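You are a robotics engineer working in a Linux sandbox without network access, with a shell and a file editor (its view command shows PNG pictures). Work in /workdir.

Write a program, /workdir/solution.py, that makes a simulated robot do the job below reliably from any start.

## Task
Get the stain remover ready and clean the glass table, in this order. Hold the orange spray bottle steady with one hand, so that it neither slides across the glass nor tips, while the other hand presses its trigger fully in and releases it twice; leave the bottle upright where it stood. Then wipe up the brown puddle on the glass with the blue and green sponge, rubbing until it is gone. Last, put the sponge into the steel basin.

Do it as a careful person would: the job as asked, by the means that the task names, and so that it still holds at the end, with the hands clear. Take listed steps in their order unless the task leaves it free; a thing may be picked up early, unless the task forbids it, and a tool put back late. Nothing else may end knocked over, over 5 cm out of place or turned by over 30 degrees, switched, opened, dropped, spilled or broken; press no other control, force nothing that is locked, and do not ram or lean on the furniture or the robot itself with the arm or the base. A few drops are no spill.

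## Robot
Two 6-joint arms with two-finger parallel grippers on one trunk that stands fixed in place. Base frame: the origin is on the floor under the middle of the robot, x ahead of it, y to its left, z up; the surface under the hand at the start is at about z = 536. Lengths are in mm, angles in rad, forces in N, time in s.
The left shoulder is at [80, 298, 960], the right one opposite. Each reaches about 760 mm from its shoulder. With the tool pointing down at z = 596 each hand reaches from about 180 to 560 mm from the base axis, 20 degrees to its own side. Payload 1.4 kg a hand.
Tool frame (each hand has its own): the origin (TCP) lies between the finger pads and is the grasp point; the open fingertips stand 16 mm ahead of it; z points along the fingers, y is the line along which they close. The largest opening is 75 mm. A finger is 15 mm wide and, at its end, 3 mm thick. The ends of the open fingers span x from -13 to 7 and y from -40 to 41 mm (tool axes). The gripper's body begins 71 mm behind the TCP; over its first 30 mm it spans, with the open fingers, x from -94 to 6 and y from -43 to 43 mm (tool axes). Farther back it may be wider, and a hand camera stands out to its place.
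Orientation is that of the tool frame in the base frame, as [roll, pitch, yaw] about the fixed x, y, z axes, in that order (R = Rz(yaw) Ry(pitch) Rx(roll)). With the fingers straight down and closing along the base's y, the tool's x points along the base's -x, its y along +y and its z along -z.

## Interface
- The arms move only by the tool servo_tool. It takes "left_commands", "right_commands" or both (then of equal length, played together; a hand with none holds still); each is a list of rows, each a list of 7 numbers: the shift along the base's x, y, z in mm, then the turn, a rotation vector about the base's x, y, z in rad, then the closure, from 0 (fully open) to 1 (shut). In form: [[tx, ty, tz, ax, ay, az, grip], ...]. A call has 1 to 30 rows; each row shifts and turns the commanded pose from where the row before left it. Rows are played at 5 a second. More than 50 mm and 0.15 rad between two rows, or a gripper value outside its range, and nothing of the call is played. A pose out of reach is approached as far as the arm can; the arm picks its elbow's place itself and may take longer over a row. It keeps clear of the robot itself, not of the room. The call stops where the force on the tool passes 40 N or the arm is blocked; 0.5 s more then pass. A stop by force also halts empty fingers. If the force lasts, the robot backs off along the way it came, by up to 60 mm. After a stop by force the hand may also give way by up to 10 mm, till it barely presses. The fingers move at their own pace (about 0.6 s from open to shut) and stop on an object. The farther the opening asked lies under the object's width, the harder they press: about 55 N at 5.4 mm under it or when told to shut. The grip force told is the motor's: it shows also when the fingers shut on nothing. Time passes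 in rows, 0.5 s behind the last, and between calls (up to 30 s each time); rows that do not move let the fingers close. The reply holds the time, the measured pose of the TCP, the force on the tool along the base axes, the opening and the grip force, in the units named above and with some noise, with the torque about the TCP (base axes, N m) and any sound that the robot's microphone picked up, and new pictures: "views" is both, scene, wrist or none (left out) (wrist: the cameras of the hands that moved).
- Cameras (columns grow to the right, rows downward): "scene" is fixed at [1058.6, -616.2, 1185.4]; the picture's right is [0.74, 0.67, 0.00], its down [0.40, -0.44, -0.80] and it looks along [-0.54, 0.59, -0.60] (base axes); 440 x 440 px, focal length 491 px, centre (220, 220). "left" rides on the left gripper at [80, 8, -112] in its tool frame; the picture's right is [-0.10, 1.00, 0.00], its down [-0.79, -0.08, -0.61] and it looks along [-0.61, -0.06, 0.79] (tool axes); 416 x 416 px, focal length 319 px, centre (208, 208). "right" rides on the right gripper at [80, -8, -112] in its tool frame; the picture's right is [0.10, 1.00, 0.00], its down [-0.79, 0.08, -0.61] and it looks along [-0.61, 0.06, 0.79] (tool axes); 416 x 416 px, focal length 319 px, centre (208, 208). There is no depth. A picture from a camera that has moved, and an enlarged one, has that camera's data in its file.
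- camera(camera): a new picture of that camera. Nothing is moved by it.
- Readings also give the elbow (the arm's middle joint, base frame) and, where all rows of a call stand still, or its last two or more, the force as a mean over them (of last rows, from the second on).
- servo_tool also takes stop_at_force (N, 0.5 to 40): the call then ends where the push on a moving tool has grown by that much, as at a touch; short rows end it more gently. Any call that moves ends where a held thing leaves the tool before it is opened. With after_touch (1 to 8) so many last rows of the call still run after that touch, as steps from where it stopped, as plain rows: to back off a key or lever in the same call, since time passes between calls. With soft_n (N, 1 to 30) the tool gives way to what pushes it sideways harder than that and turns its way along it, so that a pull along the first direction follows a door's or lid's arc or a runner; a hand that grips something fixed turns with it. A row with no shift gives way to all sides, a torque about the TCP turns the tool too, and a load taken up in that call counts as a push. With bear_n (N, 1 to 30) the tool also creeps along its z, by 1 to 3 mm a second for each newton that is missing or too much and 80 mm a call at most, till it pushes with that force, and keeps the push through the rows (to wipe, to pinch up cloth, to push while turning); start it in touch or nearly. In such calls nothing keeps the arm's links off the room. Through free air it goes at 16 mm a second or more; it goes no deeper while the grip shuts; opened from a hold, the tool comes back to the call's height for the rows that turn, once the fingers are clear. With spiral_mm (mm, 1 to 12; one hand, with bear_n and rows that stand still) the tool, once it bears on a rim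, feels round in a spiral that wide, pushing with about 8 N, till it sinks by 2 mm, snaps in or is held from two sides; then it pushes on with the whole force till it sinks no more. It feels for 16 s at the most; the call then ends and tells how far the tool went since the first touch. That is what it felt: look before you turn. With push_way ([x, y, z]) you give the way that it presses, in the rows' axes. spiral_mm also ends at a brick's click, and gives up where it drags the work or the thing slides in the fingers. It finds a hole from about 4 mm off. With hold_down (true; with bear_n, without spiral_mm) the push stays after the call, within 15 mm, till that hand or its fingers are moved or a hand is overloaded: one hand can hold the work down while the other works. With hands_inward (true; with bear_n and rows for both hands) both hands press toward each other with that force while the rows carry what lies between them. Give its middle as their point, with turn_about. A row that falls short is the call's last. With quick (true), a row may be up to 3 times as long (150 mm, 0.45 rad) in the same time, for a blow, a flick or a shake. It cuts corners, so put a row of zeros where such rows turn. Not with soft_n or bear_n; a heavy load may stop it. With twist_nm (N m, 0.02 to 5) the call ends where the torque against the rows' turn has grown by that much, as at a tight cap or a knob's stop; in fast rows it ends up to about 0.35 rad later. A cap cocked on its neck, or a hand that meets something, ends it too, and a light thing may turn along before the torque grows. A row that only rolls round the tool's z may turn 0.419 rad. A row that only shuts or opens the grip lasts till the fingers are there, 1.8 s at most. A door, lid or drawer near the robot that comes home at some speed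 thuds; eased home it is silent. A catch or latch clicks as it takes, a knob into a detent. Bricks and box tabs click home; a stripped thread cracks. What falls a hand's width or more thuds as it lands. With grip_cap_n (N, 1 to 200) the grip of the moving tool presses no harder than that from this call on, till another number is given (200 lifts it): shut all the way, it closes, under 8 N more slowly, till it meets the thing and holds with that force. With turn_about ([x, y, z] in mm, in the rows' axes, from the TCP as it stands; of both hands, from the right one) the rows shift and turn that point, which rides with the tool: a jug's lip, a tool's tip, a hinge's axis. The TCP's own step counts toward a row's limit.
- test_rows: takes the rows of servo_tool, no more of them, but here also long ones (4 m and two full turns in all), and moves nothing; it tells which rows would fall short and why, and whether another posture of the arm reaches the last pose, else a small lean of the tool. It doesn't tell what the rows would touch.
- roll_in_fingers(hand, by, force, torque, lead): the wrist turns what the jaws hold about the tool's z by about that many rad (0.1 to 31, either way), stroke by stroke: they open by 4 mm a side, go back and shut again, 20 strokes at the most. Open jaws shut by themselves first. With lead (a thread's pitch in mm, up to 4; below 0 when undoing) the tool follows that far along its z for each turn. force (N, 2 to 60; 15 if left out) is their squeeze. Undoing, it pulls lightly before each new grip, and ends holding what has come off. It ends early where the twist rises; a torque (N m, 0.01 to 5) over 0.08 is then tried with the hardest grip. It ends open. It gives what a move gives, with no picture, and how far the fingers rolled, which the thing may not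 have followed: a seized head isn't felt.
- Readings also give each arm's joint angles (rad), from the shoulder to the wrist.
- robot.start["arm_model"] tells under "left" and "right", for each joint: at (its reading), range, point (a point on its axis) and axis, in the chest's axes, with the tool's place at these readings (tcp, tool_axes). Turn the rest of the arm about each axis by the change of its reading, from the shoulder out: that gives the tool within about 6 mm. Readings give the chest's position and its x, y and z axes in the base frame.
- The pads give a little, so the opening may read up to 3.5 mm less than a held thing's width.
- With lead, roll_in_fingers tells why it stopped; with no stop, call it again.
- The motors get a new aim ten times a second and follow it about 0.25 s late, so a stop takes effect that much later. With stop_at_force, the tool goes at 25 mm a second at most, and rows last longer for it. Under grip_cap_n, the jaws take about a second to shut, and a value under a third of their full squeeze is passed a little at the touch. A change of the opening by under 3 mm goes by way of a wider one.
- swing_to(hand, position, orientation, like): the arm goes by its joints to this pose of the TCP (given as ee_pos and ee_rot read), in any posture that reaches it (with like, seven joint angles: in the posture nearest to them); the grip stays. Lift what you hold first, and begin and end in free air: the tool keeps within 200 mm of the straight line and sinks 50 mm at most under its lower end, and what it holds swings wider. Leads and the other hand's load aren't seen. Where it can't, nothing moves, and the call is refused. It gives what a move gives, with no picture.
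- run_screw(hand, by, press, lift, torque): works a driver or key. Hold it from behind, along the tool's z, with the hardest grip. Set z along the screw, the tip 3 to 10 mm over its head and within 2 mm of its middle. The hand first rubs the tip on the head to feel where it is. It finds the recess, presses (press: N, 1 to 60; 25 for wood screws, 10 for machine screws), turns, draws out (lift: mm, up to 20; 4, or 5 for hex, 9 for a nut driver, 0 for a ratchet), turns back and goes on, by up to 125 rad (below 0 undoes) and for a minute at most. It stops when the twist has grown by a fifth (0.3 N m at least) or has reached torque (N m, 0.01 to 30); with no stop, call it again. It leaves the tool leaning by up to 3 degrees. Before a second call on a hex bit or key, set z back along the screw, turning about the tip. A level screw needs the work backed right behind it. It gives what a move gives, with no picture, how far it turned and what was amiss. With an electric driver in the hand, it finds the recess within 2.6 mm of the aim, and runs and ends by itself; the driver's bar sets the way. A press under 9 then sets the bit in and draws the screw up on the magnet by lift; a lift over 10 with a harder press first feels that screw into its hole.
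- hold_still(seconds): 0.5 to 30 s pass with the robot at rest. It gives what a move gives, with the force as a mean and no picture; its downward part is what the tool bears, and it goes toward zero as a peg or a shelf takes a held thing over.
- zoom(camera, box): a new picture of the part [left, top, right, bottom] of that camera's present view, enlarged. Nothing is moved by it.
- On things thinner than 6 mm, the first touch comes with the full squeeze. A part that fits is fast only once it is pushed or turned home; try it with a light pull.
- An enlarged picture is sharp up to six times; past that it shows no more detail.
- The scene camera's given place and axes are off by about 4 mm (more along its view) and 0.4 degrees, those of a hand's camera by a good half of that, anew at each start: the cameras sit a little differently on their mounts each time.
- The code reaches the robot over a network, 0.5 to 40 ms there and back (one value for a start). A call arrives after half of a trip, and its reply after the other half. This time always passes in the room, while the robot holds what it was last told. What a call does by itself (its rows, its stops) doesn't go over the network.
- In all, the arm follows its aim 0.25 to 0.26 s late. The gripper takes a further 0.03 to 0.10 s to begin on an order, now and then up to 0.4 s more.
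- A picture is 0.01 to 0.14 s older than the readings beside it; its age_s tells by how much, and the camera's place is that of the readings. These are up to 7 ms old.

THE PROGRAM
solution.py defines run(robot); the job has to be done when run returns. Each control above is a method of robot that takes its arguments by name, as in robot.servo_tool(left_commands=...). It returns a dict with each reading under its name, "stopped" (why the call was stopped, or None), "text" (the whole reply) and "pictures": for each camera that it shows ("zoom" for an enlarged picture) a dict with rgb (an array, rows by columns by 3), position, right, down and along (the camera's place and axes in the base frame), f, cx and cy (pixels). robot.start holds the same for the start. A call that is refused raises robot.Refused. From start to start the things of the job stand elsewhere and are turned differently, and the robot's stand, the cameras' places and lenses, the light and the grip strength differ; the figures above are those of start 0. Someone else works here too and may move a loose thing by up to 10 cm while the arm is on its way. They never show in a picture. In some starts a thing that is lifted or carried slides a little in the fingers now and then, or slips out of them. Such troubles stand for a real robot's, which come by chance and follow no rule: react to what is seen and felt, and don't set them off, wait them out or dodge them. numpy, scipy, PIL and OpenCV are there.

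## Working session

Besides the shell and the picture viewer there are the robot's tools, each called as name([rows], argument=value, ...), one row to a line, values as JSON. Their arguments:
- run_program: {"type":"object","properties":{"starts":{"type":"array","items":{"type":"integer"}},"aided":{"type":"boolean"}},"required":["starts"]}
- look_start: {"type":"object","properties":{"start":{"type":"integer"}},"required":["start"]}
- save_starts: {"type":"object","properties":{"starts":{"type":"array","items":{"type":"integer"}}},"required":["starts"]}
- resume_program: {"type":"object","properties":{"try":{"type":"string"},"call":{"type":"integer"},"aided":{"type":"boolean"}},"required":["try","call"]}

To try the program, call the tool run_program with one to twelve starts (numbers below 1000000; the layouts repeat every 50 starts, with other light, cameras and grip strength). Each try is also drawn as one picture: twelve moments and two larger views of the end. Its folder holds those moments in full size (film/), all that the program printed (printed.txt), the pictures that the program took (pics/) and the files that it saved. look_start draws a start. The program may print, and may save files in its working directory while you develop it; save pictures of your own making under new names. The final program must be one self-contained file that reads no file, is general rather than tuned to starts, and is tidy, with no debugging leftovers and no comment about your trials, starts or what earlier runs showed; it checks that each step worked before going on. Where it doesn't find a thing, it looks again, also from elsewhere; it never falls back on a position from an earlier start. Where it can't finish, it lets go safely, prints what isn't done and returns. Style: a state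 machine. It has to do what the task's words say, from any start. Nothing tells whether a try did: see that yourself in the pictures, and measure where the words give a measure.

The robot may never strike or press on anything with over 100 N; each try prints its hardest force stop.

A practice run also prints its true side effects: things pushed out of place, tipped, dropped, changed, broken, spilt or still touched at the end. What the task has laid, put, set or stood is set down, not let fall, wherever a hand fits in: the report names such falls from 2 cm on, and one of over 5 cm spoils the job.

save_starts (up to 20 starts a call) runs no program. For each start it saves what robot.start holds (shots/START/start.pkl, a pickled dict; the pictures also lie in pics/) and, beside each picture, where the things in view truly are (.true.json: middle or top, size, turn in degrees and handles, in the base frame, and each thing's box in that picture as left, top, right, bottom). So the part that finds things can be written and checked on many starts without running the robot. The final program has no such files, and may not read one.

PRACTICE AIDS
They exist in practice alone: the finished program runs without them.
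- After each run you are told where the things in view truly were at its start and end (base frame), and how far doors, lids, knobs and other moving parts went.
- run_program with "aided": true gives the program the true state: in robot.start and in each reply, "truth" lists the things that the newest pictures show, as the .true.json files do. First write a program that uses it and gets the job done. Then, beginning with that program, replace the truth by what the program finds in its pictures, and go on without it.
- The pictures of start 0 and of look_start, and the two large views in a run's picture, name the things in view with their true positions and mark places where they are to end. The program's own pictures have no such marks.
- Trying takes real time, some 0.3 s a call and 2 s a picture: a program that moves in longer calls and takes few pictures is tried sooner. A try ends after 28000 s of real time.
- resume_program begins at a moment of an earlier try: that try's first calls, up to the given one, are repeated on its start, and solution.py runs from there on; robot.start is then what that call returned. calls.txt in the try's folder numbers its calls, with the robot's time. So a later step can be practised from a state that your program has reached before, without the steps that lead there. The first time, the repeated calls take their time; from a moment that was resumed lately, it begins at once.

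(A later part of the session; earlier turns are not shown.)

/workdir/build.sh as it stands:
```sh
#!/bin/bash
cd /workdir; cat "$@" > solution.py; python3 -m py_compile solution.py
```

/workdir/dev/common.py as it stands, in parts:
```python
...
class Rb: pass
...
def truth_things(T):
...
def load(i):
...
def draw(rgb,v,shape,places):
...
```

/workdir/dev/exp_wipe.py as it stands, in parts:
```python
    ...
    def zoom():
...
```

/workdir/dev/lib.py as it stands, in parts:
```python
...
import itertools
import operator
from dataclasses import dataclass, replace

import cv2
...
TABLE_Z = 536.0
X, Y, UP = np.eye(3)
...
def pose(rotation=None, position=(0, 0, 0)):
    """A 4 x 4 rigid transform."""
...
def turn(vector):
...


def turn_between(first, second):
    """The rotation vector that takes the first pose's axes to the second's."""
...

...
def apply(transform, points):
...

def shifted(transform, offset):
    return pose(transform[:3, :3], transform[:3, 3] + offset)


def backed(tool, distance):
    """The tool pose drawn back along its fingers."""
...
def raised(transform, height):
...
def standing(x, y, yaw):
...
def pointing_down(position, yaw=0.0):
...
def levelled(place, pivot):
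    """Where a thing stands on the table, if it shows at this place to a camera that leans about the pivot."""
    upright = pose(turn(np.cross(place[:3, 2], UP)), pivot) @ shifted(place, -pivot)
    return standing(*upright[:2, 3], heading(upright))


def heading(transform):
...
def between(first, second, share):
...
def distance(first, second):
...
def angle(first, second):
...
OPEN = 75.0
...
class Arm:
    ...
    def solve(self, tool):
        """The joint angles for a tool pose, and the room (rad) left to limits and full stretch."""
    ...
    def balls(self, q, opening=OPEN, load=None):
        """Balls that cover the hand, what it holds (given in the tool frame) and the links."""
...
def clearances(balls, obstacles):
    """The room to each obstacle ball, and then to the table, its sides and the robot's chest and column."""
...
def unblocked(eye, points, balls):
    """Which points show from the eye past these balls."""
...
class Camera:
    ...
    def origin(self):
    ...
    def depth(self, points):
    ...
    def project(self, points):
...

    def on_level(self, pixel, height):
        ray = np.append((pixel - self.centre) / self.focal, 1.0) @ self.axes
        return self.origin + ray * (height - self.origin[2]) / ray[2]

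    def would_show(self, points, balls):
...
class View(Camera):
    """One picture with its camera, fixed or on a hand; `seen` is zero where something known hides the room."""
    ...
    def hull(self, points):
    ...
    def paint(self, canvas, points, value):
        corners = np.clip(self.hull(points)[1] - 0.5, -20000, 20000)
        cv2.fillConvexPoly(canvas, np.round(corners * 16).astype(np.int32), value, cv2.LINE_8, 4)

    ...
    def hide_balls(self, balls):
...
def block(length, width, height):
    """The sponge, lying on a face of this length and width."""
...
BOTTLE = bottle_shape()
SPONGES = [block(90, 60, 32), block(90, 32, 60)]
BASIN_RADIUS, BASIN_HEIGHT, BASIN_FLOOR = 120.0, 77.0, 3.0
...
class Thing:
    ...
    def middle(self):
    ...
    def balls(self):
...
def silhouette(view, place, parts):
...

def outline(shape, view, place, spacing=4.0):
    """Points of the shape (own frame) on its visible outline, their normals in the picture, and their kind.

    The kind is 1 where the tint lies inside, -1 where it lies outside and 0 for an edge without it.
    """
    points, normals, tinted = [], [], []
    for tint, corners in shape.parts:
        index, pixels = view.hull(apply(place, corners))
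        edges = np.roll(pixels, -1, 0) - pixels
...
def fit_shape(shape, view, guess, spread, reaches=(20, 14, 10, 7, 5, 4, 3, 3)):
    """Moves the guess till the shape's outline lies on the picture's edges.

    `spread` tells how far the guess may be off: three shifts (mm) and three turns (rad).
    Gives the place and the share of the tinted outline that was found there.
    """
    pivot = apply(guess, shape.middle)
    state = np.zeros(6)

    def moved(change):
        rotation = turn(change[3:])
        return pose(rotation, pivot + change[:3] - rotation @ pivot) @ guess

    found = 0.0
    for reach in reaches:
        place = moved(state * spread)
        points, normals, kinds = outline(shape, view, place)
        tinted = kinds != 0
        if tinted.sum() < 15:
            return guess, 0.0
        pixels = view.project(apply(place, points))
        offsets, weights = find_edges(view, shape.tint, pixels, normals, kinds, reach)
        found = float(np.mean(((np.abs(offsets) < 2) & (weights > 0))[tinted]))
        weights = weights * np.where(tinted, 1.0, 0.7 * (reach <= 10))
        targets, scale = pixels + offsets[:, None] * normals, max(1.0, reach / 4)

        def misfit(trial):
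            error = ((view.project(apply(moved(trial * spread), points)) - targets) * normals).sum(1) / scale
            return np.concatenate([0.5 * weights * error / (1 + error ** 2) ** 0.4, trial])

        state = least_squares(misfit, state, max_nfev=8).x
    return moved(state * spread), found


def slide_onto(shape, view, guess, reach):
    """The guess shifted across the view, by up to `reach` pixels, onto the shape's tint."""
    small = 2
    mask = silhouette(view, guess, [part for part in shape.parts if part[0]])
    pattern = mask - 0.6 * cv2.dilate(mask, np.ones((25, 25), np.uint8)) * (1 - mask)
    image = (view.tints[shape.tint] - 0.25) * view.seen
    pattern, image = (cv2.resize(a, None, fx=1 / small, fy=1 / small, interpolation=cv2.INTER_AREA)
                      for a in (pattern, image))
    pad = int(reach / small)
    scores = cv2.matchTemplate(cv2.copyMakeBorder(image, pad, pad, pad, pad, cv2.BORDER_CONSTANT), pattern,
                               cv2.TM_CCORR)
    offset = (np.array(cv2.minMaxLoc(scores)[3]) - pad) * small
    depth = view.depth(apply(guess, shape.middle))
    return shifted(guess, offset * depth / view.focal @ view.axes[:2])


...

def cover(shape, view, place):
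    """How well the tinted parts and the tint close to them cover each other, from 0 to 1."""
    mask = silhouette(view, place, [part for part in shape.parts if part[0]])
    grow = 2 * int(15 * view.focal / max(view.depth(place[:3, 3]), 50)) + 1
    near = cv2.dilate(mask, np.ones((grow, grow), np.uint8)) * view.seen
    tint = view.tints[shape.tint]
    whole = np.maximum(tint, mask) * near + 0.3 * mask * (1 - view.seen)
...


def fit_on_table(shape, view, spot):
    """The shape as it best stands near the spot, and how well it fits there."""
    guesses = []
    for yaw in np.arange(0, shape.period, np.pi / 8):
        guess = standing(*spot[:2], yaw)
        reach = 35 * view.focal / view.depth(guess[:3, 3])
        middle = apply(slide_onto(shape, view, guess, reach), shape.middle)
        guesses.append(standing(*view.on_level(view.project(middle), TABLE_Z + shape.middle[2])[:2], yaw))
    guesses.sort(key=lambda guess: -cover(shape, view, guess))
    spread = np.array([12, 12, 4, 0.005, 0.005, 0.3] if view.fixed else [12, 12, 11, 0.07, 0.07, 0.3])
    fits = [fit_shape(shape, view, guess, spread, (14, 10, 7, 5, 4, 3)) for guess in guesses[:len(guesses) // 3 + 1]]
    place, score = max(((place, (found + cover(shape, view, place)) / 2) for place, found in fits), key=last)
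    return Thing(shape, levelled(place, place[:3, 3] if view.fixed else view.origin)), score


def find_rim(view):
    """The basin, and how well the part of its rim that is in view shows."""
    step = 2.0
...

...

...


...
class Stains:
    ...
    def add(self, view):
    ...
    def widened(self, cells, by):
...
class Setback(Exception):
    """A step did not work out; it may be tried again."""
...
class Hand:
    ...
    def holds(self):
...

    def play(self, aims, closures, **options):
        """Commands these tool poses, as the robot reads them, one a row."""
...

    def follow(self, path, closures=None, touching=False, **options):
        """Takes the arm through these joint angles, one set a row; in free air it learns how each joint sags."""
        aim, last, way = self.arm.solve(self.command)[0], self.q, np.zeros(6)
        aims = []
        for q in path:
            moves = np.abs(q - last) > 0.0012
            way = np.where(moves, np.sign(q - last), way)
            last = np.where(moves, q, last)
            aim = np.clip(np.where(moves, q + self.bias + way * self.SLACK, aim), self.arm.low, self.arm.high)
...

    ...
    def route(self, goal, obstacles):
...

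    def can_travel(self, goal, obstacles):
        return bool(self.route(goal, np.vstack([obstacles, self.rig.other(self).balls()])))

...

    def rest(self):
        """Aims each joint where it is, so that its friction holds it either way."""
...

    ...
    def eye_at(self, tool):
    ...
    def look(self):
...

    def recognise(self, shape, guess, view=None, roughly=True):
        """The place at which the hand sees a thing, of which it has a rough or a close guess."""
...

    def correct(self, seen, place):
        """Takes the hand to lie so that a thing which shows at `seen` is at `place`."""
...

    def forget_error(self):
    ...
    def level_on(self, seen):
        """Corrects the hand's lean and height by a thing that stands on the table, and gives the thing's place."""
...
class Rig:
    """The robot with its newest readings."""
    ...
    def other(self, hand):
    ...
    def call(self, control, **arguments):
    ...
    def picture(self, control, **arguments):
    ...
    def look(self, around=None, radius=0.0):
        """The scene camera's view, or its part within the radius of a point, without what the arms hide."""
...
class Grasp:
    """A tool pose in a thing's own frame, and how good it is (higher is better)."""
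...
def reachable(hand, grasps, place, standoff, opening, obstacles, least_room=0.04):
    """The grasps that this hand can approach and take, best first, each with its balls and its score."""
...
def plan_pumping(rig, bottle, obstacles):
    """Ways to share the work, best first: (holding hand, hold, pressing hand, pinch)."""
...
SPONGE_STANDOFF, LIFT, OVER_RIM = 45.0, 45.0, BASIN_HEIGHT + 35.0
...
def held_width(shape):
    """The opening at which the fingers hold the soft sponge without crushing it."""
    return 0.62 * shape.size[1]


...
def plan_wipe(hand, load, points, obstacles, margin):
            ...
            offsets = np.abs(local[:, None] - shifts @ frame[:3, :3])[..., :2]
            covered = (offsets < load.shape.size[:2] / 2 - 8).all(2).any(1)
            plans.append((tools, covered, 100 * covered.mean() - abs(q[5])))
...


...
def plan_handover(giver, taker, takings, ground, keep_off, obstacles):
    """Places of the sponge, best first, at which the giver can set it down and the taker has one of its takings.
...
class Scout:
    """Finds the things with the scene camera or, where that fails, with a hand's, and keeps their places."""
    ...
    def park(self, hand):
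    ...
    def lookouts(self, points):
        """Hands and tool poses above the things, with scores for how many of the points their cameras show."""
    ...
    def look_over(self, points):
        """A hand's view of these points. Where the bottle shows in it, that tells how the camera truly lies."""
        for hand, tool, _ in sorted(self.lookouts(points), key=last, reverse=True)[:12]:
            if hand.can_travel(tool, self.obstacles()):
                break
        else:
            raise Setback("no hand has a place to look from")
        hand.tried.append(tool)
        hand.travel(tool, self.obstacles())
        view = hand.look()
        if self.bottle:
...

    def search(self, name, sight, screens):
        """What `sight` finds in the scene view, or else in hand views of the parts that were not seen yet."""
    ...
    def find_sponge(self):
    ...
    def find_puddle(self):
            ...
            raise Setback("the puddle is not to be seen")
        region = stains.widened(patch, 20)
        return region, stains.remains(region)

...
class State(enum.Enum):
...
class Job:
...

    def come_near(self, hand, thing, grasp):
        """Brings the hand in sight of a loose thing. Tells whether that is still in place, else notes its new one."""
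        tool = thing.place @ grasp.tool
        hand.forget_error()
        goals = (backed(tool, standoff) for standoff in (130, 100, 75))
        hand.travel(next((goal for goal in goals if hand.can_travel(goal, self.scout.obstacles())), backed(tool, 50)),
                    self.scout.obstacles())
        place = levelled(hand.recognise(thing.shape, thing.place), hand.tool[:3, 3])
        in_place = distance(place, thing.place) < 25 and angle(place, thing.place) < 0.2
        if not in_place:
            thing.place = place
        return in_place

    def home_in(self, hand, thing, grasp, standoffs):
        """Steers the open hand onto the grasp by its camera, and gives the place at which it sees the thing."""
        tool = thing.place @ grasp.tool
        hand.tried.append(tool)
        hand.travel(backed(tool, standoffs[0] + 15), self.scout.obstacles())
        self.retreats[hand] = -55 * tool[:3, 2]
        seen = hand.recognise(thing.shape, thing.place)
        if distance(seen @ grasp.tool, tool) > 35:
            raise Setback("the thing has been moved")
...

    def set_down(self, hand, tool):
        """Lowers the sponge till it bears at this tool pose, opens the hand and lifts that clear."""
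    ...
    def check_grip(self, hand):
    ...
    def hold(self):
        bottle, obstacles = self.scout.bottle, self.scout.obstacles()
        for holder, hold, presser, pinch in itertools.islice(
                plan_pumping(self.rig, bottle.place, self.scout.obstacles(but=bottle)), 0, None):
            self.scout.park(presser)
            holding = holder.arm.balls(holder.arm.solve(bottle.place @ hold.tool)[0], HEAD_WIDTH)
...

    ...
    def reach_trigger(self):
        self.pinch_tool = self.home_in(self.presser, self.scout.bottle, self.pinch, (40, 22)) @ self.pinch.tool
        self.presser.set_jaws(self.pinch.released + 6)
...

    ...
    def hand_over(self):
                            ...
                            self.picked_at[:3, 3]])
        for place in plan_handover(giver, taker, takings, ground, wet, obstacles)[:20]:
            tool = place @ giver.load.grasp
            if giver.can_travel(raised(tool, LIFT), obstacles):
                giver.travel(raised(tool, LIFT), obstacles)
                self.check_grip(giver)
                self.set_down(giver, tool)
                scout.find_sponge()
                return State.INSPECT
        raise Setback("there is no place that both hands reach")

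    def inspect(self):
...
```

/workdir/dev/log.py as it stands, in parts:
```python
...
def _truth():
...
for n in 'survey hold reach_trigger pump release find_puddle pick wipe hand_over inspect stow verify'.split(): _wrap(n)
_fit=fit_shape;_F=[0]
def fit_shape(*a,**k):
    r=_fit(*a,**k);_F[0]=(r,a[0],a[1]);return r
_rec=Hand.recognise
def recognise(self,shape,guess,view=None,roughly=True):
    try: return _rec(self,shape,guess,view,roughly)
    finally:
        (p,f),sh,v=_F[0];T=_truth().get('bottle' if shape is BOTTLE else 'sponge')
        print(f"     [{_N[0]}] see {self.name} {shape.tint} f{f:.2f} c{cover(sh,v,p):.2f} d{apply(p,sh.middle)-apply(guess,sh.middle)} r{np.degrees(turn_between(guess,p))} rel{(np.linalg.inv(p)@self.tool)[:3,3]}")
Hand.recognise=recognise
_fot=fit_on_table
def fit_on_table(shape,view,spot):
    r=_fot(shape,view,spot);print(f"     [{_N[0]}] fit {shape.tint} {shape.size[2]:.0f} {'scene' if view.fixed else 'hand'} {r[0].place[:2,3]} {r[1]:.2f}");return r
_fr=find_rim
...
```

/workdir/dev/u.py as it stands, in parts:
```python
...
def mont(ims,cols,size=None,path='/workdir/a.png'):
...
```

View /workdir/a.png

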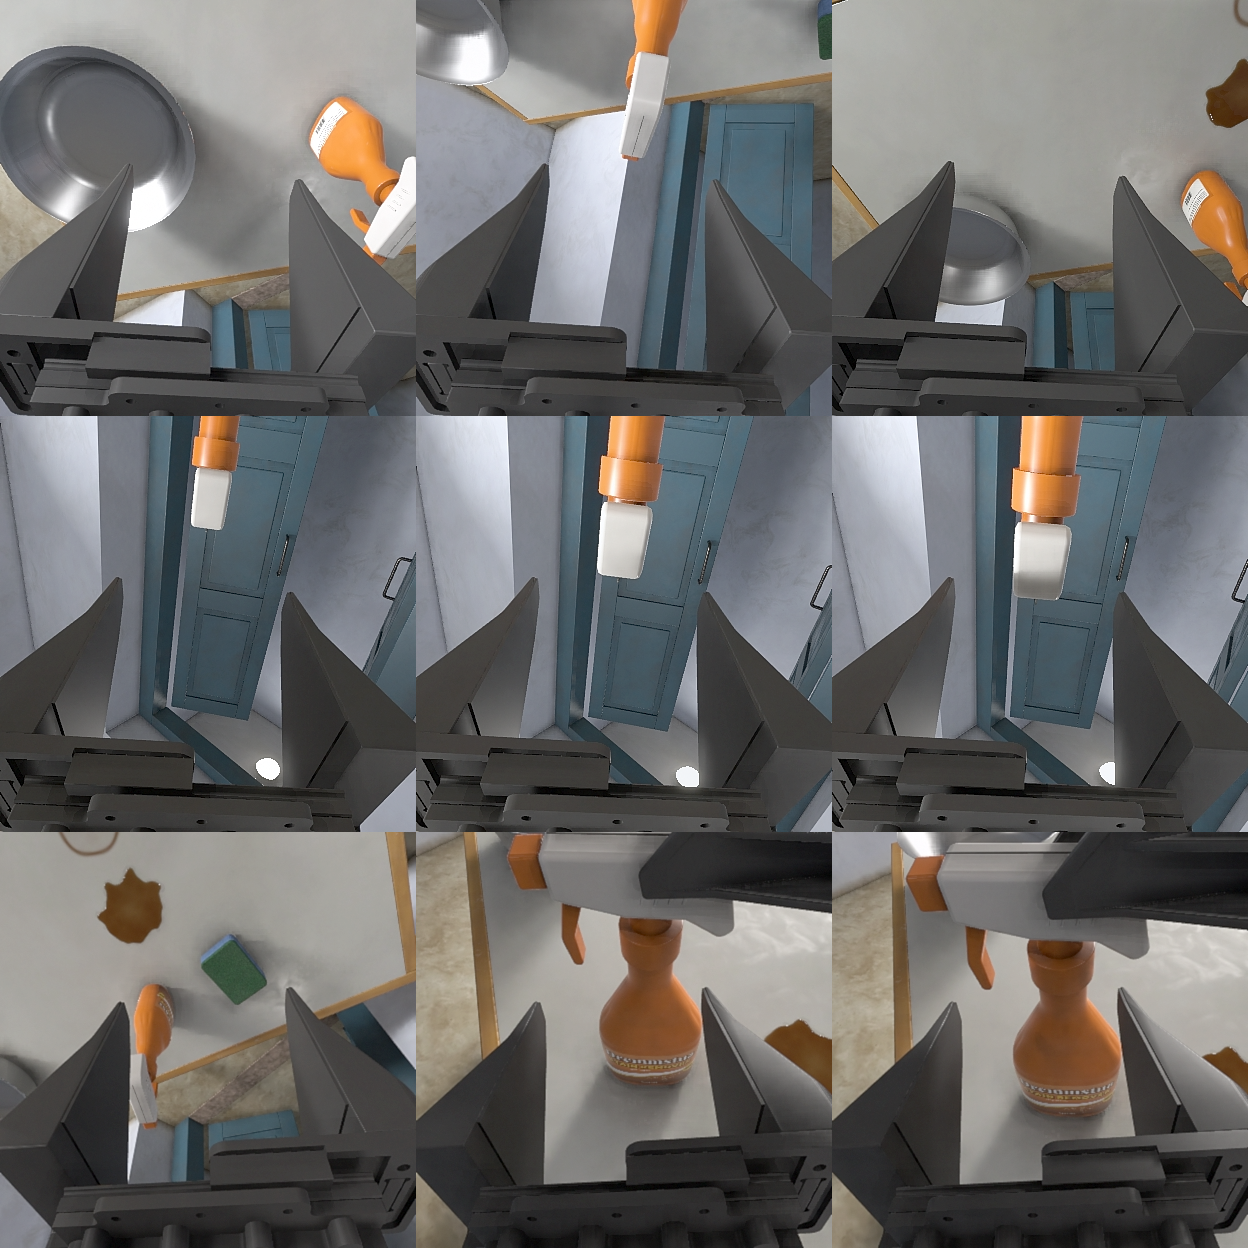

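```bash
cd /workdir; cp -r src /tmp/src_017; python3 - <<'E'
import re
def sub(f,a,b,n=1):
    s=open('src/'+f).read(); assert s.count(a)>=1,(f,a); assert n!=1 or s.count(a)==1,(f,a,s.count(a)); open('src/'+f,'w').write(s.replace(a,b))
sub('10_geometry.py','import operator\n','import operator\nimport re\n')
sub('10_geometry.py','''def shifted(transform, offset):''','''def swung(transform, pivot, first, second, share=1.0):
    """The pose turned about the pivot by this share of the turn that takes the first direction to the second."""
    axis = np.cross(first, second)
    size = np.linalg.norm(axis) + 1e-12
    rotation = turn(share * np.arctan2(size, np.dot(first, second)) * axis / size)
    return pose(rotation, pivot - rotation @ pivot) @ transform


def shifted(transform, offset):''')
sub('10_geometry.py','''    upright = pose(turn(np.cross(place[:3, 2], UP)), pivot) @ shifted(place, -pivot)
''','''    upright = swung(place, pivot, place[:3, 2], UP)
''')
sub('30_vision.py','''    def on_level(self, pixel, height):
        ray = np.append((pixel - self.centre) / self.focal, 1.0) @ self.axes
        return self.origin + ray * (height - self.origin[2]) / ray[2]
''','''    def ray(self, pixel):
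        return np.append((pixel - self.centre) / self.focal, 1.0) @ self.axes

    def on_level(self, point, height):
        """Where the line of sight through this point meets the height."""
        ray = point - self.origin
        return self.origin + ray * (height - self.origin[2]) / ray[2]
''')
sub('30_vision.py','''        corners = np.clip(self.hull(points)[1] - 0.5, -20000, 20000)
''','''        """Fills the points' hull on a canvas of the picture's size, or one with an even border round that."""
        border = (len(canvas) - len(self.seen)) / 2
        corners = np.clip(self.hull(points)[1] + border - 0.5, -20000, 20000)
''')
sub('30_vision.py','SPONGES = [block(90, 60, 32), block(90, 32, 60)]','SPONGES = [block(94, 63.5, 32), block(94, 34, 62)]')
sub('30_vision.py','''def outline(shape''','''def tinted_area(shape, view, place, border=0):
    """Where the shape's tint shows, with nearer parts painted over farther ones."""
    mask = np.zeros(np.add(view.seen.shape, 2 * border), np.uint8)
    for tint, corners in sorted(shape.parts, key=lambda part: -view.depth(apply(place, part[1].mean(0)))):
        view.paint(mask, apply(place, corners), int(tint))
    return mask.astype(np.float32)


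def outline(shape''')
s=open('src/30_vision.py').read()
s=s[:s.index('def slide_onto')]+'''def slide_onto(shape, view, guess, reach):
    """The guess swung about the camera, by up to `reach` pixels, onto the shape's tint."""
    border = 2 * int(reach / 2)
    mask = tinted_area(shape, view, guess, border)
    pattern = mask - 0.6 * cv2.dilate(mask, np.ones((25, 25), np.uint8)) * (1 - mask)
    image = (view.tints[shape.tint] - 0.25) * view.seen
    halved = (cv2.resize(a, None, fx=0.5, fy=0.5, interpolation=cv2.INTER_AREA) for a in (pattern, image))
    offset = border - 2 * np.array(cv2.minMaxLoc(cv2.matchTemplate(*halved, cv2.TM_CCORR))[3])
    pixel = np.clip(view.project(apply(guess, shape.middle)), 0, view.size)
    return swung(guess, view.origin, view.ray(pixel), view.ray(pixel + offset))


'''
open('src/30_vision.py','w').write(s)
sub('40_finding.py','''    mask = silhouette(view, place, [part for part in shape.parts if part[0]])
    grow''','''    mask = tinted_area(shape, view, place)
    grow''')
s=open('src/40_finding.py').read()
a=s.index('def fit_on_table');b=s.index('def find_rim')
s=s[:a]+'''def fit_on_table(shape, view, spot):
    """The shape as it best stands near the spot, and how well it fits there."""
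    def stood(place, yaw):
        return standing(*view.on_level(apply(place, shape.middle), TABLE_Z + shape.middle[2])[:2], yaw)

    reach = 35 * view.focal / view.depth(spot)
    guesses = sorted((stood(slide_onto(shape, view, standing(*spot[:2], yaw), reach), yaw)
                      for yaw in np.arange(0, shape.period, np.pi / 8)), key=lambda guess: -cover(shape, view, guess))
    spread = np.array([12, 12, 4, 0.005, 0.005, 0.3] if view.fixed else [12, 12, 11, 0.07, 0.07, 0.3])
    fits = [fit_shape(shape, view, guess, spread, (14, 10, 7, 5, 4, 3)) for guess in guesses[:len(guesses) // 3 + 1]]
    place, score = max(fits, key=last)
    return Thing(shape, stood(place, heading(place)) if view.fixed else levelled(place, view.origin)), score


'''+s[b:]
# move cover next to the fit
a=s.index('def cover');b=s.index('def fit_on_table')
cov=s[a:b];s=s[:a]+s[b:]
open('src/40_finding.py','w').write(s)
sub('30_vision.py','def outline(shape',cov+'def outline(shape')
sub('30_vision.py','''    Gives the place and the share of the tinted outline that was found there.''','''    Gives the place and a score up to 1 for how well outline and tint were found there.''')
sub('30_vision.py','''    return moved(state * spread), found
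''','''    place = moved(state * spread)
    return place, (found + cover(shape, view, place)) / 2 if shape.girths else found
''')
s=open('src/50_motion.py').read()
a=s.index('    def play(');b=s.index('    def follow(')
s=s[:a]+'''    def play(self, aims, closures, retries=4, **options):
        """Commands these tool poses, as the robot reads them, one a row.

        The robot also stops for a held thing that has only eased off a pad for a moment; the move then goes on.
        """
        steps = []
        for begin, aim, closure in zip([self.command, *aims], aims, closures):
            count = int(max(distance(begin, aim) / 48, angle(begin, aim) / 0.145)) + 1
            steps += [(between(begin, aim, k / count), closure) for k in range(1, count + 1)]
        for first in range(0, len(steps), 30):
            rows = []
            for aim, closure in steps[first:first + 30]:
                row = [*(aim - self.command)[:3, 3], *turn_between(self.command, aim), closure]
                rows.append(np.round(row, 6).tolist())
                self.command, self.closure = aim, closure
            stop = self.rig.call("servo_tool", **{self.name + "_commands": rows}, **options)["stopped"]
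            if stop:
                self.command = self.reported
                eased = re.search(r"row (\\d+).*left the tool", stop)
                if eased and retries and (self.load is None or self.holds()):
                    self.play(*zip(*steps[first + int(eased[1]) - 1:]), retries - 1, **options)
                    return
                self.bias = np.zeros(6)
                raise Setback(f"the {self.name} arm {stop}")

'''+s[b:]
a=s.index('    def recognise(');b=s.index('    def correct(')
s=s[:a]+'''    def facing(self, tool, point, share):
        """The tool pose turned by this share of what brings the point into the free middle of the hand's picture."""
        eye = self.eye_at(tool)
        return swung(tool, eye[:3, 3], eye[:3, :3] @ (0, -0.18, 1), point - eye[:3, 3], share)

    def recognise(self, shape, guess, view=None, roughly=True):
        """The place at which the hand sees a thing, of which it has a rough or a close guess."""
        view = view or self.look()
        if roughly:
            place, score = max((fit_shape(shape, view, start, np.array([12, 12, 12, 0.06, 0.06, 0.08]))
                                for start in (guess, slide_onto(shape, view, guess, 70))), key=last)
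        else:
            place, score = fit_shape(shape, view, guess, np.array([3, 3, 3, 0.02, 0.02, 0.02]), (12, 8, 5, 4, 3, 3))
        if score < 0.6:
            raise Setback(f"the {self.name} hand does not see the {shape.tint} thing where it was")
        return place

'''+s[b:]
s=s.replace("aim, last, way = self.arm.solve(self.command)[0], self.q, np.zeros(6)","aim, before, way = self.arm.solve(self.command)[0], self.q, np.zeros(6)")
s=s.replace("np.abs(q - last) > 0.0012","np.abs(q - before) > 0.0012").replace("np.sign(q - last)","np.sign(q - before)").replace("last = np.where(moves, q, last)","before = np.where(moves, q, before)")
open('src/50_motion.py','w').write(s)
sub('62_sponge.py','0.62 * shape.size[1]','0.585 * shape.size[1]')
sub('62_sponge.py','load.shape.size[:2] / 2 - 8','load.shape.size[:2] / 2 - 10')
sub('65_scout.py','stains.widened(patch, 20)','stains.widened(patch, 14)')
s=open('src/70_job.py').read()
a=s.index('    def come_near(');b=s.index('    def home_in(')
s=s[:a]+'''    def come_near(self, hand, thing, grasp):
        """Brings the hand to where it sees the whole thing, and corrects the hand by that.

        Tells whether the thing is still in place; if it is not, its new place is noted.
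        """
        tool, obstacles = thing.place @ grasp.tool, self.scout.obstacles()
        centre = raised(thing.place, thing.shape.size[2] / 2)[:3, 3]
        viewpoints = [Grasp(hand.facing(backed(tool, standoff), centre, share), 4 * share - abs(standoff - 130) / 25)
                      for standoff in (170, 130, 100, 75, 50) for share in (1, 0.7, 0.35, 0)]
        hand.forget_error()
        hand.travel_to_first([way.tool for way, _, _ in reachable(
            hand, viewpoints, pose(), 0, OPEN, np.vstack([obstacles, self.rig.other(hand).balls()]), 0.015)], obstacles)
        seen = hand.recognise(thing.shape, thing.place)
        hand.correct(seen, thing.place)
        if np.linalg.norm(hand.shift) < 30 and angle(seen, thing.place) < 0.2:
            return True
        hand.forget_error()
        thing.place = hand.level_on(seen)
        return False

'''+s[b:]
a=s.index('        for holder, hold, presser, pinch in itertools.islice(');b=s.index('            self.scout.park(presser)')
s=s[:a]+'''        for holder, hold, presser, pinch in plan_pumping(self.rig, bottle.place, self.scout.obstacles(but=bottle)):
'''+s[b:]
s=s.replace('''        self.pinch_tool = self.home_in(''','''        self.come_near(self.presser, self.scout.bottle, self.pinch)
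        self.pinch_tool = self.home_in(''')
s=s.replace('''        for place in plan_handover(giver, taker, takings, ground, wet, obstacles)[:20]:
            tool = place @ giver.load.grasp
            if giver.can_travel(raised(tool, LIFT), obstacles):
                giver.travel(raised(tool, LIFT), obstacles)
                self.check_grip(giver)
                self.set_down(giver, tool)
                scout.find_sponge()
                return State.INSPECT
        raise Setback("there is no place that both hands reach")
''','''        places = plan_handover(giver, taker, takings, ground, wet, obstacles)
        above = giver.travel_to_first([raised(place @ giver.load.grasp, LIFT) for place in places], obstacles)
        self.check_grip(giver)
        self.set_down(giver, raised(above, -LIFT))
        scout.find_sponge()
        return State.INSPECT
''')
open('src/70_job.py','w').write(s)
s=open('src/50_motion.py').read()
a=s.index('    def can_travel(');b=s.index('    def rest(')
s=s[:a]+'''    def travel_to_first(self, goals, obstacles):
        """Moves to the first of these goals that has a route clear of the obstacles and the other arm, and gives it."""
        obstacles = np.vstack([obstacles, self.rig.other(self).balls()])
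        for goal in goals[:15]:
            path = self.route(goal, obstacles)
            if path:
                self.follow(path[1:-3:2] + path[-3:])
                return goal
        raise Setback(f"the {self.name} arm has no free route")

    def travel(self, goal, obstacles):
        self.travel_to_first([goal], obstacles)

'''+s[b:]
open('src/50_motion.py','w').write(s)
sub('65_scout.py','''        for hand, tool, _ in sorted(self.lookouts(points), key=last, reverse=True)[:12]:
            if hand.can_travel(tool, self.obstacles()):
                break
        else:
            raise Setback("no hand has a place to look from")
        hand.tried.append(tool)
        hand.travel(tool, self.obstacles())
''','''        lookouts = sorted(self.lookouts(points), key=last, reverse=True)
        hand = lookouts[0][0]
        hand.tried.append(hand.travel_to_first([tool for owner, tool, _ in lookouts if owner is hand], self.obstacles()))
''')
s=open('dev/log.py').read()
s=s.replace('''_fit=fit_shape;_F=[0]
def fit_shape(*a,**k):
    r=_fit(*a,**k);_F[0]=(r,a[0],a[1]);return r''','''import pickle as _pk
_fit=fit_shape;_F=[];_R=[]
def fit_shape(*a,**k):
    r=_fit(*a,**k)
    if a[0].girths: _F.append((r,a[0],a[1]))
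    return r''')
a=s.index('def recognise(');b=s.index('Hand.recognise=')
s=s[:a]+'''def recognise(self,shape,guess,view=None,roughly=True):
    _F.clear()
    try: return _rec(self,shape,guess,view,roughly)
    finally:
        if _F:
            (p,f),sh,v=max(_F,key=lambda r:r[0][1]);T=_truth().get('bottle' if shape is BOTTLE else 'sponge')
            print(f"     [{_N[0]}] see {self.name} {shape.tint} {[round(r[0][1],2) for r in _F]} c{cover(sh,v,p):.2f} d{apply(p,sh.middle)-apply(guess,sh.middle)} r{np.degrees(turn_between(guess,p))} rel{(np.linalg.inv(p)@self.tool)[:3,3]} sh{self.shift} tw{np.degrees(Rotation.from_matrix(self.twist).as_rotvec())}")
            _pk.dump(dict(colour=v.colour.astype(np.uint8),seen=v.seen>0,place=v.place,focal=v.focal,centre=v.centre,guess=guess,fit=p,score=f,tint=shape.tint,roughly=roughly,tool=self.tool,reported=self.reported,q=self.q,truth=T,hand=self.name),open(f'see_{_N[0]:03d}.pkl','wb'))
'''+s[b:]
open('dev/log.py','w').write(s)
E
cat src/[0-9]* > dev/lib.py; cd dev; cat > tzoom.py <<'E'
from common import *
import glob
np.set_printoptions(precision=1)
for k in range(12):
    d=pickle.load(open(f'/workdir/runs/018_start{k}/zoom.pkl','rb'));T=truth_things(d['truth']) if isinstance(d['truth'],list) else truth_things(list(d['truth'].values()))
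    row=f'{k}'
    rb=Rb();rb.start=pickle.load(open(f'/workdir/shots/{k}/start.pkl','rb'));rig=Rig(rb);rig.reading.update(d['reading'])
    for n,shapes in(('bottle',[BOTTLE]),('sponge',SPONGES)):
        v=View(d[n],True)
        for h in rig.hands: v.hide_balls(h.balls()+[0,0,0,6])
        for sh in shapes:
            th,s=fit_on_table(sh,v,T[n].place[:3,3]+[6,-5,0]);row+=f' | {n} {s:.2f} {(th.place-T[n].place)[:2,3]} {np.degrees((heading(th.place)-heading(T[n].place)+sh.period/2)%sh.period-sh.period/2):.0f}'
    print(row)
E
OMP_NUM_THREADS=1 python3 tzoom.py; cat exp_zoom.py
```

```text
0 | bottle 0.82 [ 4.5 -5.2] -0 | sponge 0.34 [ 27.  -11.7] 88 | sponge 0.34 [ 43.2 -18.7] -89
1 | bottle 0.89 [-6.5  0.8] -0 | sponge 0.99 [-4.6  1.6] -1 | sponge 0.54 [-7.8 10. ] -1
2 | bottle 0.89 [0.4 4.7] -0 | sponge 0.67 [0.8 4.8] -0 | sponge 0.50 [ 9.5 -5.2] -3
3 | bottle 0.91 [-4.1  0.9] -1 | sponge 0.98 [0.5 4.4] -0 | sponge 0.77 [14.  11.5] -0
4 | bottle 0.93 [-1.  -4.5] 1 | sponge 0.94 [-0.  -9.4] 0 | sponge 0.65 [  9.8 -29.2] 1
5 | bottle 0.85 [4.4 8.3] 0 | sponge 0.99 [4.8 8.5] -0 | sponge 0.88 [17.4 16.1] -1
6 | bottle 0.91 [ 2.  -3.3] 0 | sponge 0.96 [ 2.8 -4.7] 0 | sponge 0.75 [ 12.4 -13.5] -2
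7 | bottle 0.86 [0.4 0.8] 0 | sponge 0.98 [-0.4  3.4] 1 | sponge 0.49 [20.8 -7.9] 42
8 | bottle 0.89 [-0.2 -7.5] -0 | sponge 0.95 [  3.3 -10.2] -1 | sponge 0.67 [ 17.5 -33. ] -1
9 | bottle 0.88 [-0.   1.7] -0 | sponge 0.98 [0.1 0.2] 0 | sponge 0.75 [  6.9 -12.8] 0
10 | bottle 0.82 [-3.1  1.9] -1 | sponge 0.96 [-0.1  1.8] 1 | sponge 0.48 [ 16.8 -20.2] 32
11 | bottle 0.65 [-4.9  8.3] -0 | sponge 0.99 [-7.1 11. ] 0 | sponge 0.58 [ -7.9 -17.3] -0


import pickle
def run(robot):
    rig=Rig(robot);sc=Scout(rig)
    for h in rig.hands: sc.park(h)
    r=rig.call('camera',camera='scene');T={t['name']:t for t in robot.start['truth']+r['truth']}
    out={'scene':r['pictures']['scene'],'truth':list(T.values()),'reading':{k:v for k,v in rig.reading.items() if k!='pictures'}}
    for n,k,rad,z in(('small spray bottle','bottle',182,686),('sponge','sponge',115,552),('steel basin','basin',190,613)):
        if n in T: rig.look(np.array([*T[n]['centre'][:2],z],float),rad);out[k]=rig.reading['pictures']['zoom']
    pickle.dump(out,open('zoom.pkl','wb'))
```

```bash
cd /workdir/dev; cat > tz2.py <<'E'
from common import *
ims=[]
for k,n in((0,'sponge'),(2,'sponge'),(11,'bottle'),(5,'sponge')):
    d=pickle.load(open(f'/workdir/runs/018_start{k}/zoom.pkl','rb'));T=truth_things(d['truth'])
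    rb=Rb();rb.start=pickle.load(open(f'/workdir/shots/{k}/start.pkl','rb'));rig=Rig(rb);rig.reading.update(d['reading'])
    v=View(d[n],True)
    for h in rig.hands: v.hide_balls(h.balls()+[0,0,0,6])
    sh=T[n].shape
    th,s=fit_on_table(sh,v,T[n].place[:3,3]+[6,-5,0])
    ims+=[draw(d[n]['rgb'],v,sh,[th.place]),np.dstack([v.tints[sh.tint]*255,v.tints[sh.tint]*255,(1-v.seen)*200]).astype(np.uint8)]
mont(ims,4,330)
E
python3 tz2.py
```

```text
(no output)
```

View /workdir/a.png

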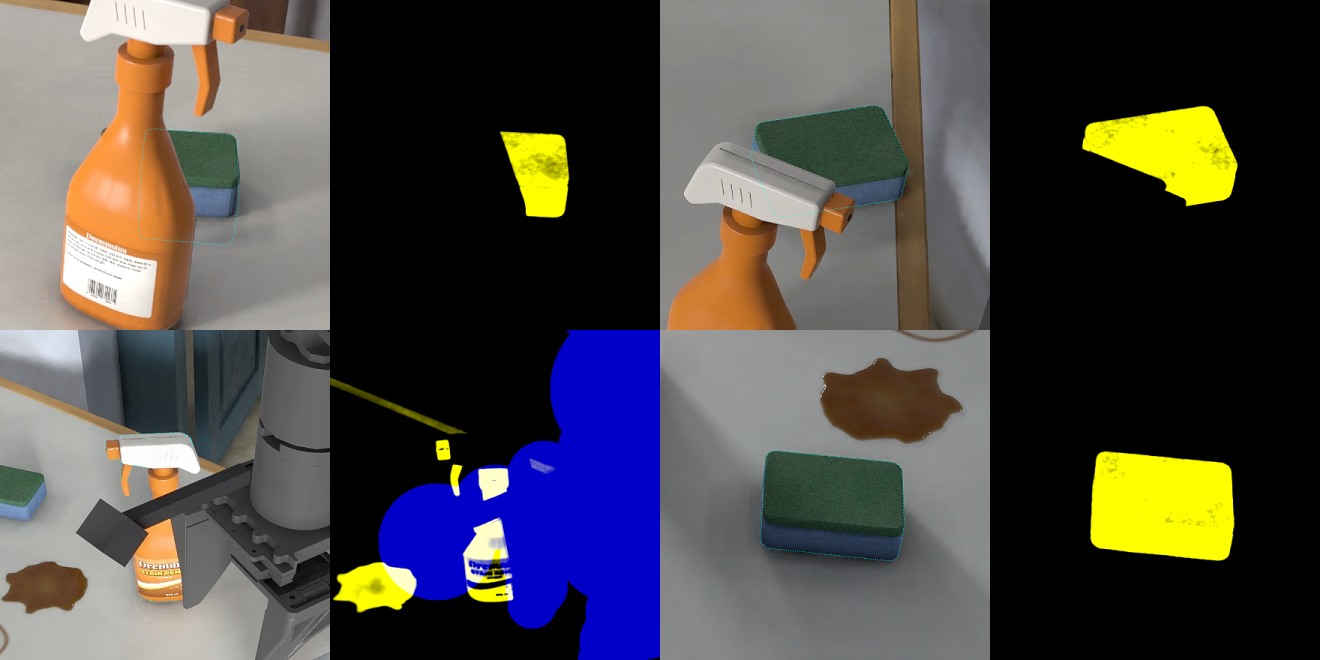

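```bash
cd /workdir/dev; cat > tpark.py <<'E'
from common import *
np.set_printoptions(precision=2)
area=np.array([(x,y,z) for x in range(350,751,50) for y in range(-400,401,50) for z in(TABLE_Z,TABLE_Z+150)],float)
for i in range(30):
    rig,T=load(i);row=f'{i} cam {rig.camera.origin.round()}'
    for h in rig.hands:
        res=[]
        for x,y,z in itertools.product((230,280,330),(250,330,400,460),(900,1000,1080)):
            tool=pointing_down((x,y*h.arm.side,z),np.arctan2(y*h.arm.side-h.arm.root[1],x-h.arm.root[0]))
            q,room=h.arm.solve(tool)
            if room<0.1: continue
            b=h.arm.balls(q)
            if clearances(b,Scout.UNKNOWN).min()<20: continue
            res.append((round(1-unblocked(rig.camera.origin,area,b+[0,0,0,10]).mean(),2),(x,y,z)))
        q,_=h.arm.solve(pointing_down((330,330*h.arm.side,900)))
        row+=f' | now {1-unblocked(rig.camera.origin,area,h.arm.balls(q)+[0,0,0,10]).mean():.2f} best {min(res)} n{len(res)}'
    print(row)
E
python3 tpark.py
```

```text
0 cam [1059. -616. 1185.] | now 0.00 best (np.float64(0.0), (230, 250, 900)) n18 | now 0.00 best (np.float64(0.0), (230, 250, 900)) n18
1 cam [ 801.  392. 1338.] | now 0.00 best (np.float64(0.0), (230, 250, 900)) n18 | now 0.00 best (np.float64(0.0), (230, 250, 900)) n18
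2 cam [ 835. -728. 1638.] | now 0.00 best (np.float64(0.0), (230, 250, 900)) n18 | now 0.00 best (np.float64(0.0), (230, 250, 900)) n18
3 cam [ 987.  460. 1169.] | now 0.00 best (np.float64(0.0), (230, 250, 900)) n18 | now 0.00 best (np.float64(0.0), (230, 250, 900)) n18
4 cam [ 664. -601. 1368.] | now 0.00 best (np.float64(0.0), (230, 250, 900)) n18 | now 0.00 best (np.float64(0.0), (230, 250, 900)) n18
5 cam [1321.  576. 1480.] | now 0.00 best (np.float64(0.0), (230, 250, 900)) n18 | now 0.00 best (np.float64(0.0), (230, 250, 900)) n18
6 cam [1079. -284. 1462.] | now 0.00 best (np.float64(0.0), (230, 250, 900)) n18 | now 0.00 best (np.float64(0.0), (230, 250, 900)) n18
7 cam [1255. -200. 1198.] | now 0.00 best (np.float64(0.0), (230, 250, 900)) n18 | now 0.00 best (np.float64(0.0), (230, 250, 900)) n18
8 cam [1044. -771. 1513.] | now 0.00 best (np.float64(0.0), (230, 250, 900)) n18 | now 0.00 best (np.float64(0.0), (230, 250, 900)) n18
9 cam [ 955. -519. 1721.] | now 0.00 best (np.float64(0.0), (230, 250, 900)) n18 | now 0.00 best (np.float64(0.0), (230, 250, 900)) n18
10 cam [1063. -483. 1234.] | now 0.00 best (np.float64(0.0), (230, 250, 900)) n18 | now 0.00 best (np.float64(0.0), (230, 250, 900)) n18
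11 cam [ 105. -644. 1330.] | now 0.00 best (np.float64(0.0), (230, 250, 900)) n18 | now 0.35 best (np.float64(0.17), (330, 250, 1000)) n18
12 cam [1108. -557. 1173.] | now 0.00 best (np.float64(0.0), (230, 250, 900)) n18 | now 0.00 best (np.float64(0.0), (230, 250, 900)) n18
13 cam [1314.   52. 1229.] | now 0.00 best (np.float64(0.0), (230, 250, 900)) n18 | now 0.00 best (np.float64(0.0), (230, 250, 900)) n18
14 cam [ 886.  552. 1234.] | now 0.00 best (np.float64(0.0), (230, 250, 900)) n18 | now 0.00 best (np.float64(0.0), (230, 250, 900)) n18
15 cam [1031. -149. 1398.] | now 0.00 best (np.float64(0.0), (230, 250, 900)) n18 | now 0.00 best (np.float64(0.0), (230, 250, 900)) n18
16 cam [1446. -389. 1446.] | now 0.00 best (np.float64(0.0), (230, 250, 900)) n18 | now 0.00 best (np.float64(0.0), (230, 250, 900)) n18
17 cam [ 1145. -1030.  1795.] | now 0.00 best (np.float64(0.0), (230, 250, 900)) n18 | now 0.00 best (np.float64(0.0), (230, 250, 900)) n18
18 cam [1119. -227. 1220.] | now 0.00 best (np.float64(0.0), (230, 250, 900)) n18 | now 0.00 best (np.float64(0.0), (230, 250, 900)) n18
19 cam [1288. -111. 1287.] | now 0.00 best (np.float64(0.0), (230, 250, 900)) n18 | now 0.00 best (np.float64(0.0), (230, 250, 900)) n18
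20 cam [1112. -387. 1285.] | now 0.00 best (np.float64(0.0), (230, 250, 900)) n18 | now 0.00 best (np.float64(0.0), (230, 250, 900)) n18
21 cam [1118.  187. 1368.] | now 0.00 best (np.float64(0.0), (230, 250, 900)) n18 | now 0.00 best (np.float64(0.0), (230, 250, 900)) n18
22 cam [ 643. -737. 1199.] | now 0.00 best (np.float64(0.0), (230, 250, 900)) n18 | now 0.00 best (np.float64(0.0), (230, 250, 900)) n18
23 cam [1094.  330. 1237.] | now 0.00 best (np.float64(0.0), (230, 250, 900)) n18 | now 0.00 best (np.float64(0.0), (230, 250, 900)) n18
24 cam [1159.  303. 1185.] | now 0.00 best (np.float64(0.0), (230, 250, 900)) n18 | now 0.00 best (np.float64(0.0), (230, 250, 900)) n18
25 cam [ 903.  454. 1271.] | now 0.00 best (np.float64(0.0), (230, 250, 900)) n18 | now 0.00 best (np.float64(0.0), (230, 250, 900)) n18
26 cam [1239.   19. 1258.] | now 0.00 best (np.float64(0.0), (230, 250, 900)) n18 | now 0.00 best (np.float64(0.0), (230, 250, 900)) n18
27 cam [1434.  346. 1370.] | now 0.00 best (np.float64(0.0), (230, 250, 900)) n18 | now 0.00 best (np.float64(0.0), (230, 250, 900)) n18
28 cam [1276.  769. 1914.] | now 0.00 best (np.float64(0.0), (230, 250, 900)) n18 | now 0.00 best (np.float64(0.0), (230, 250, 900)) n18
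29 cam [ 855.  517. 1146.] | now 0.00 best (np.float64(0.0), (230, 250, 900)) n18 | now 0.00 best (np.float64(0.0), (230, 250, 900)) n18
```

```bash
cd /workdir; ./build.sh src/[0-9]* dev/log.py
```

```text
(no output)
```

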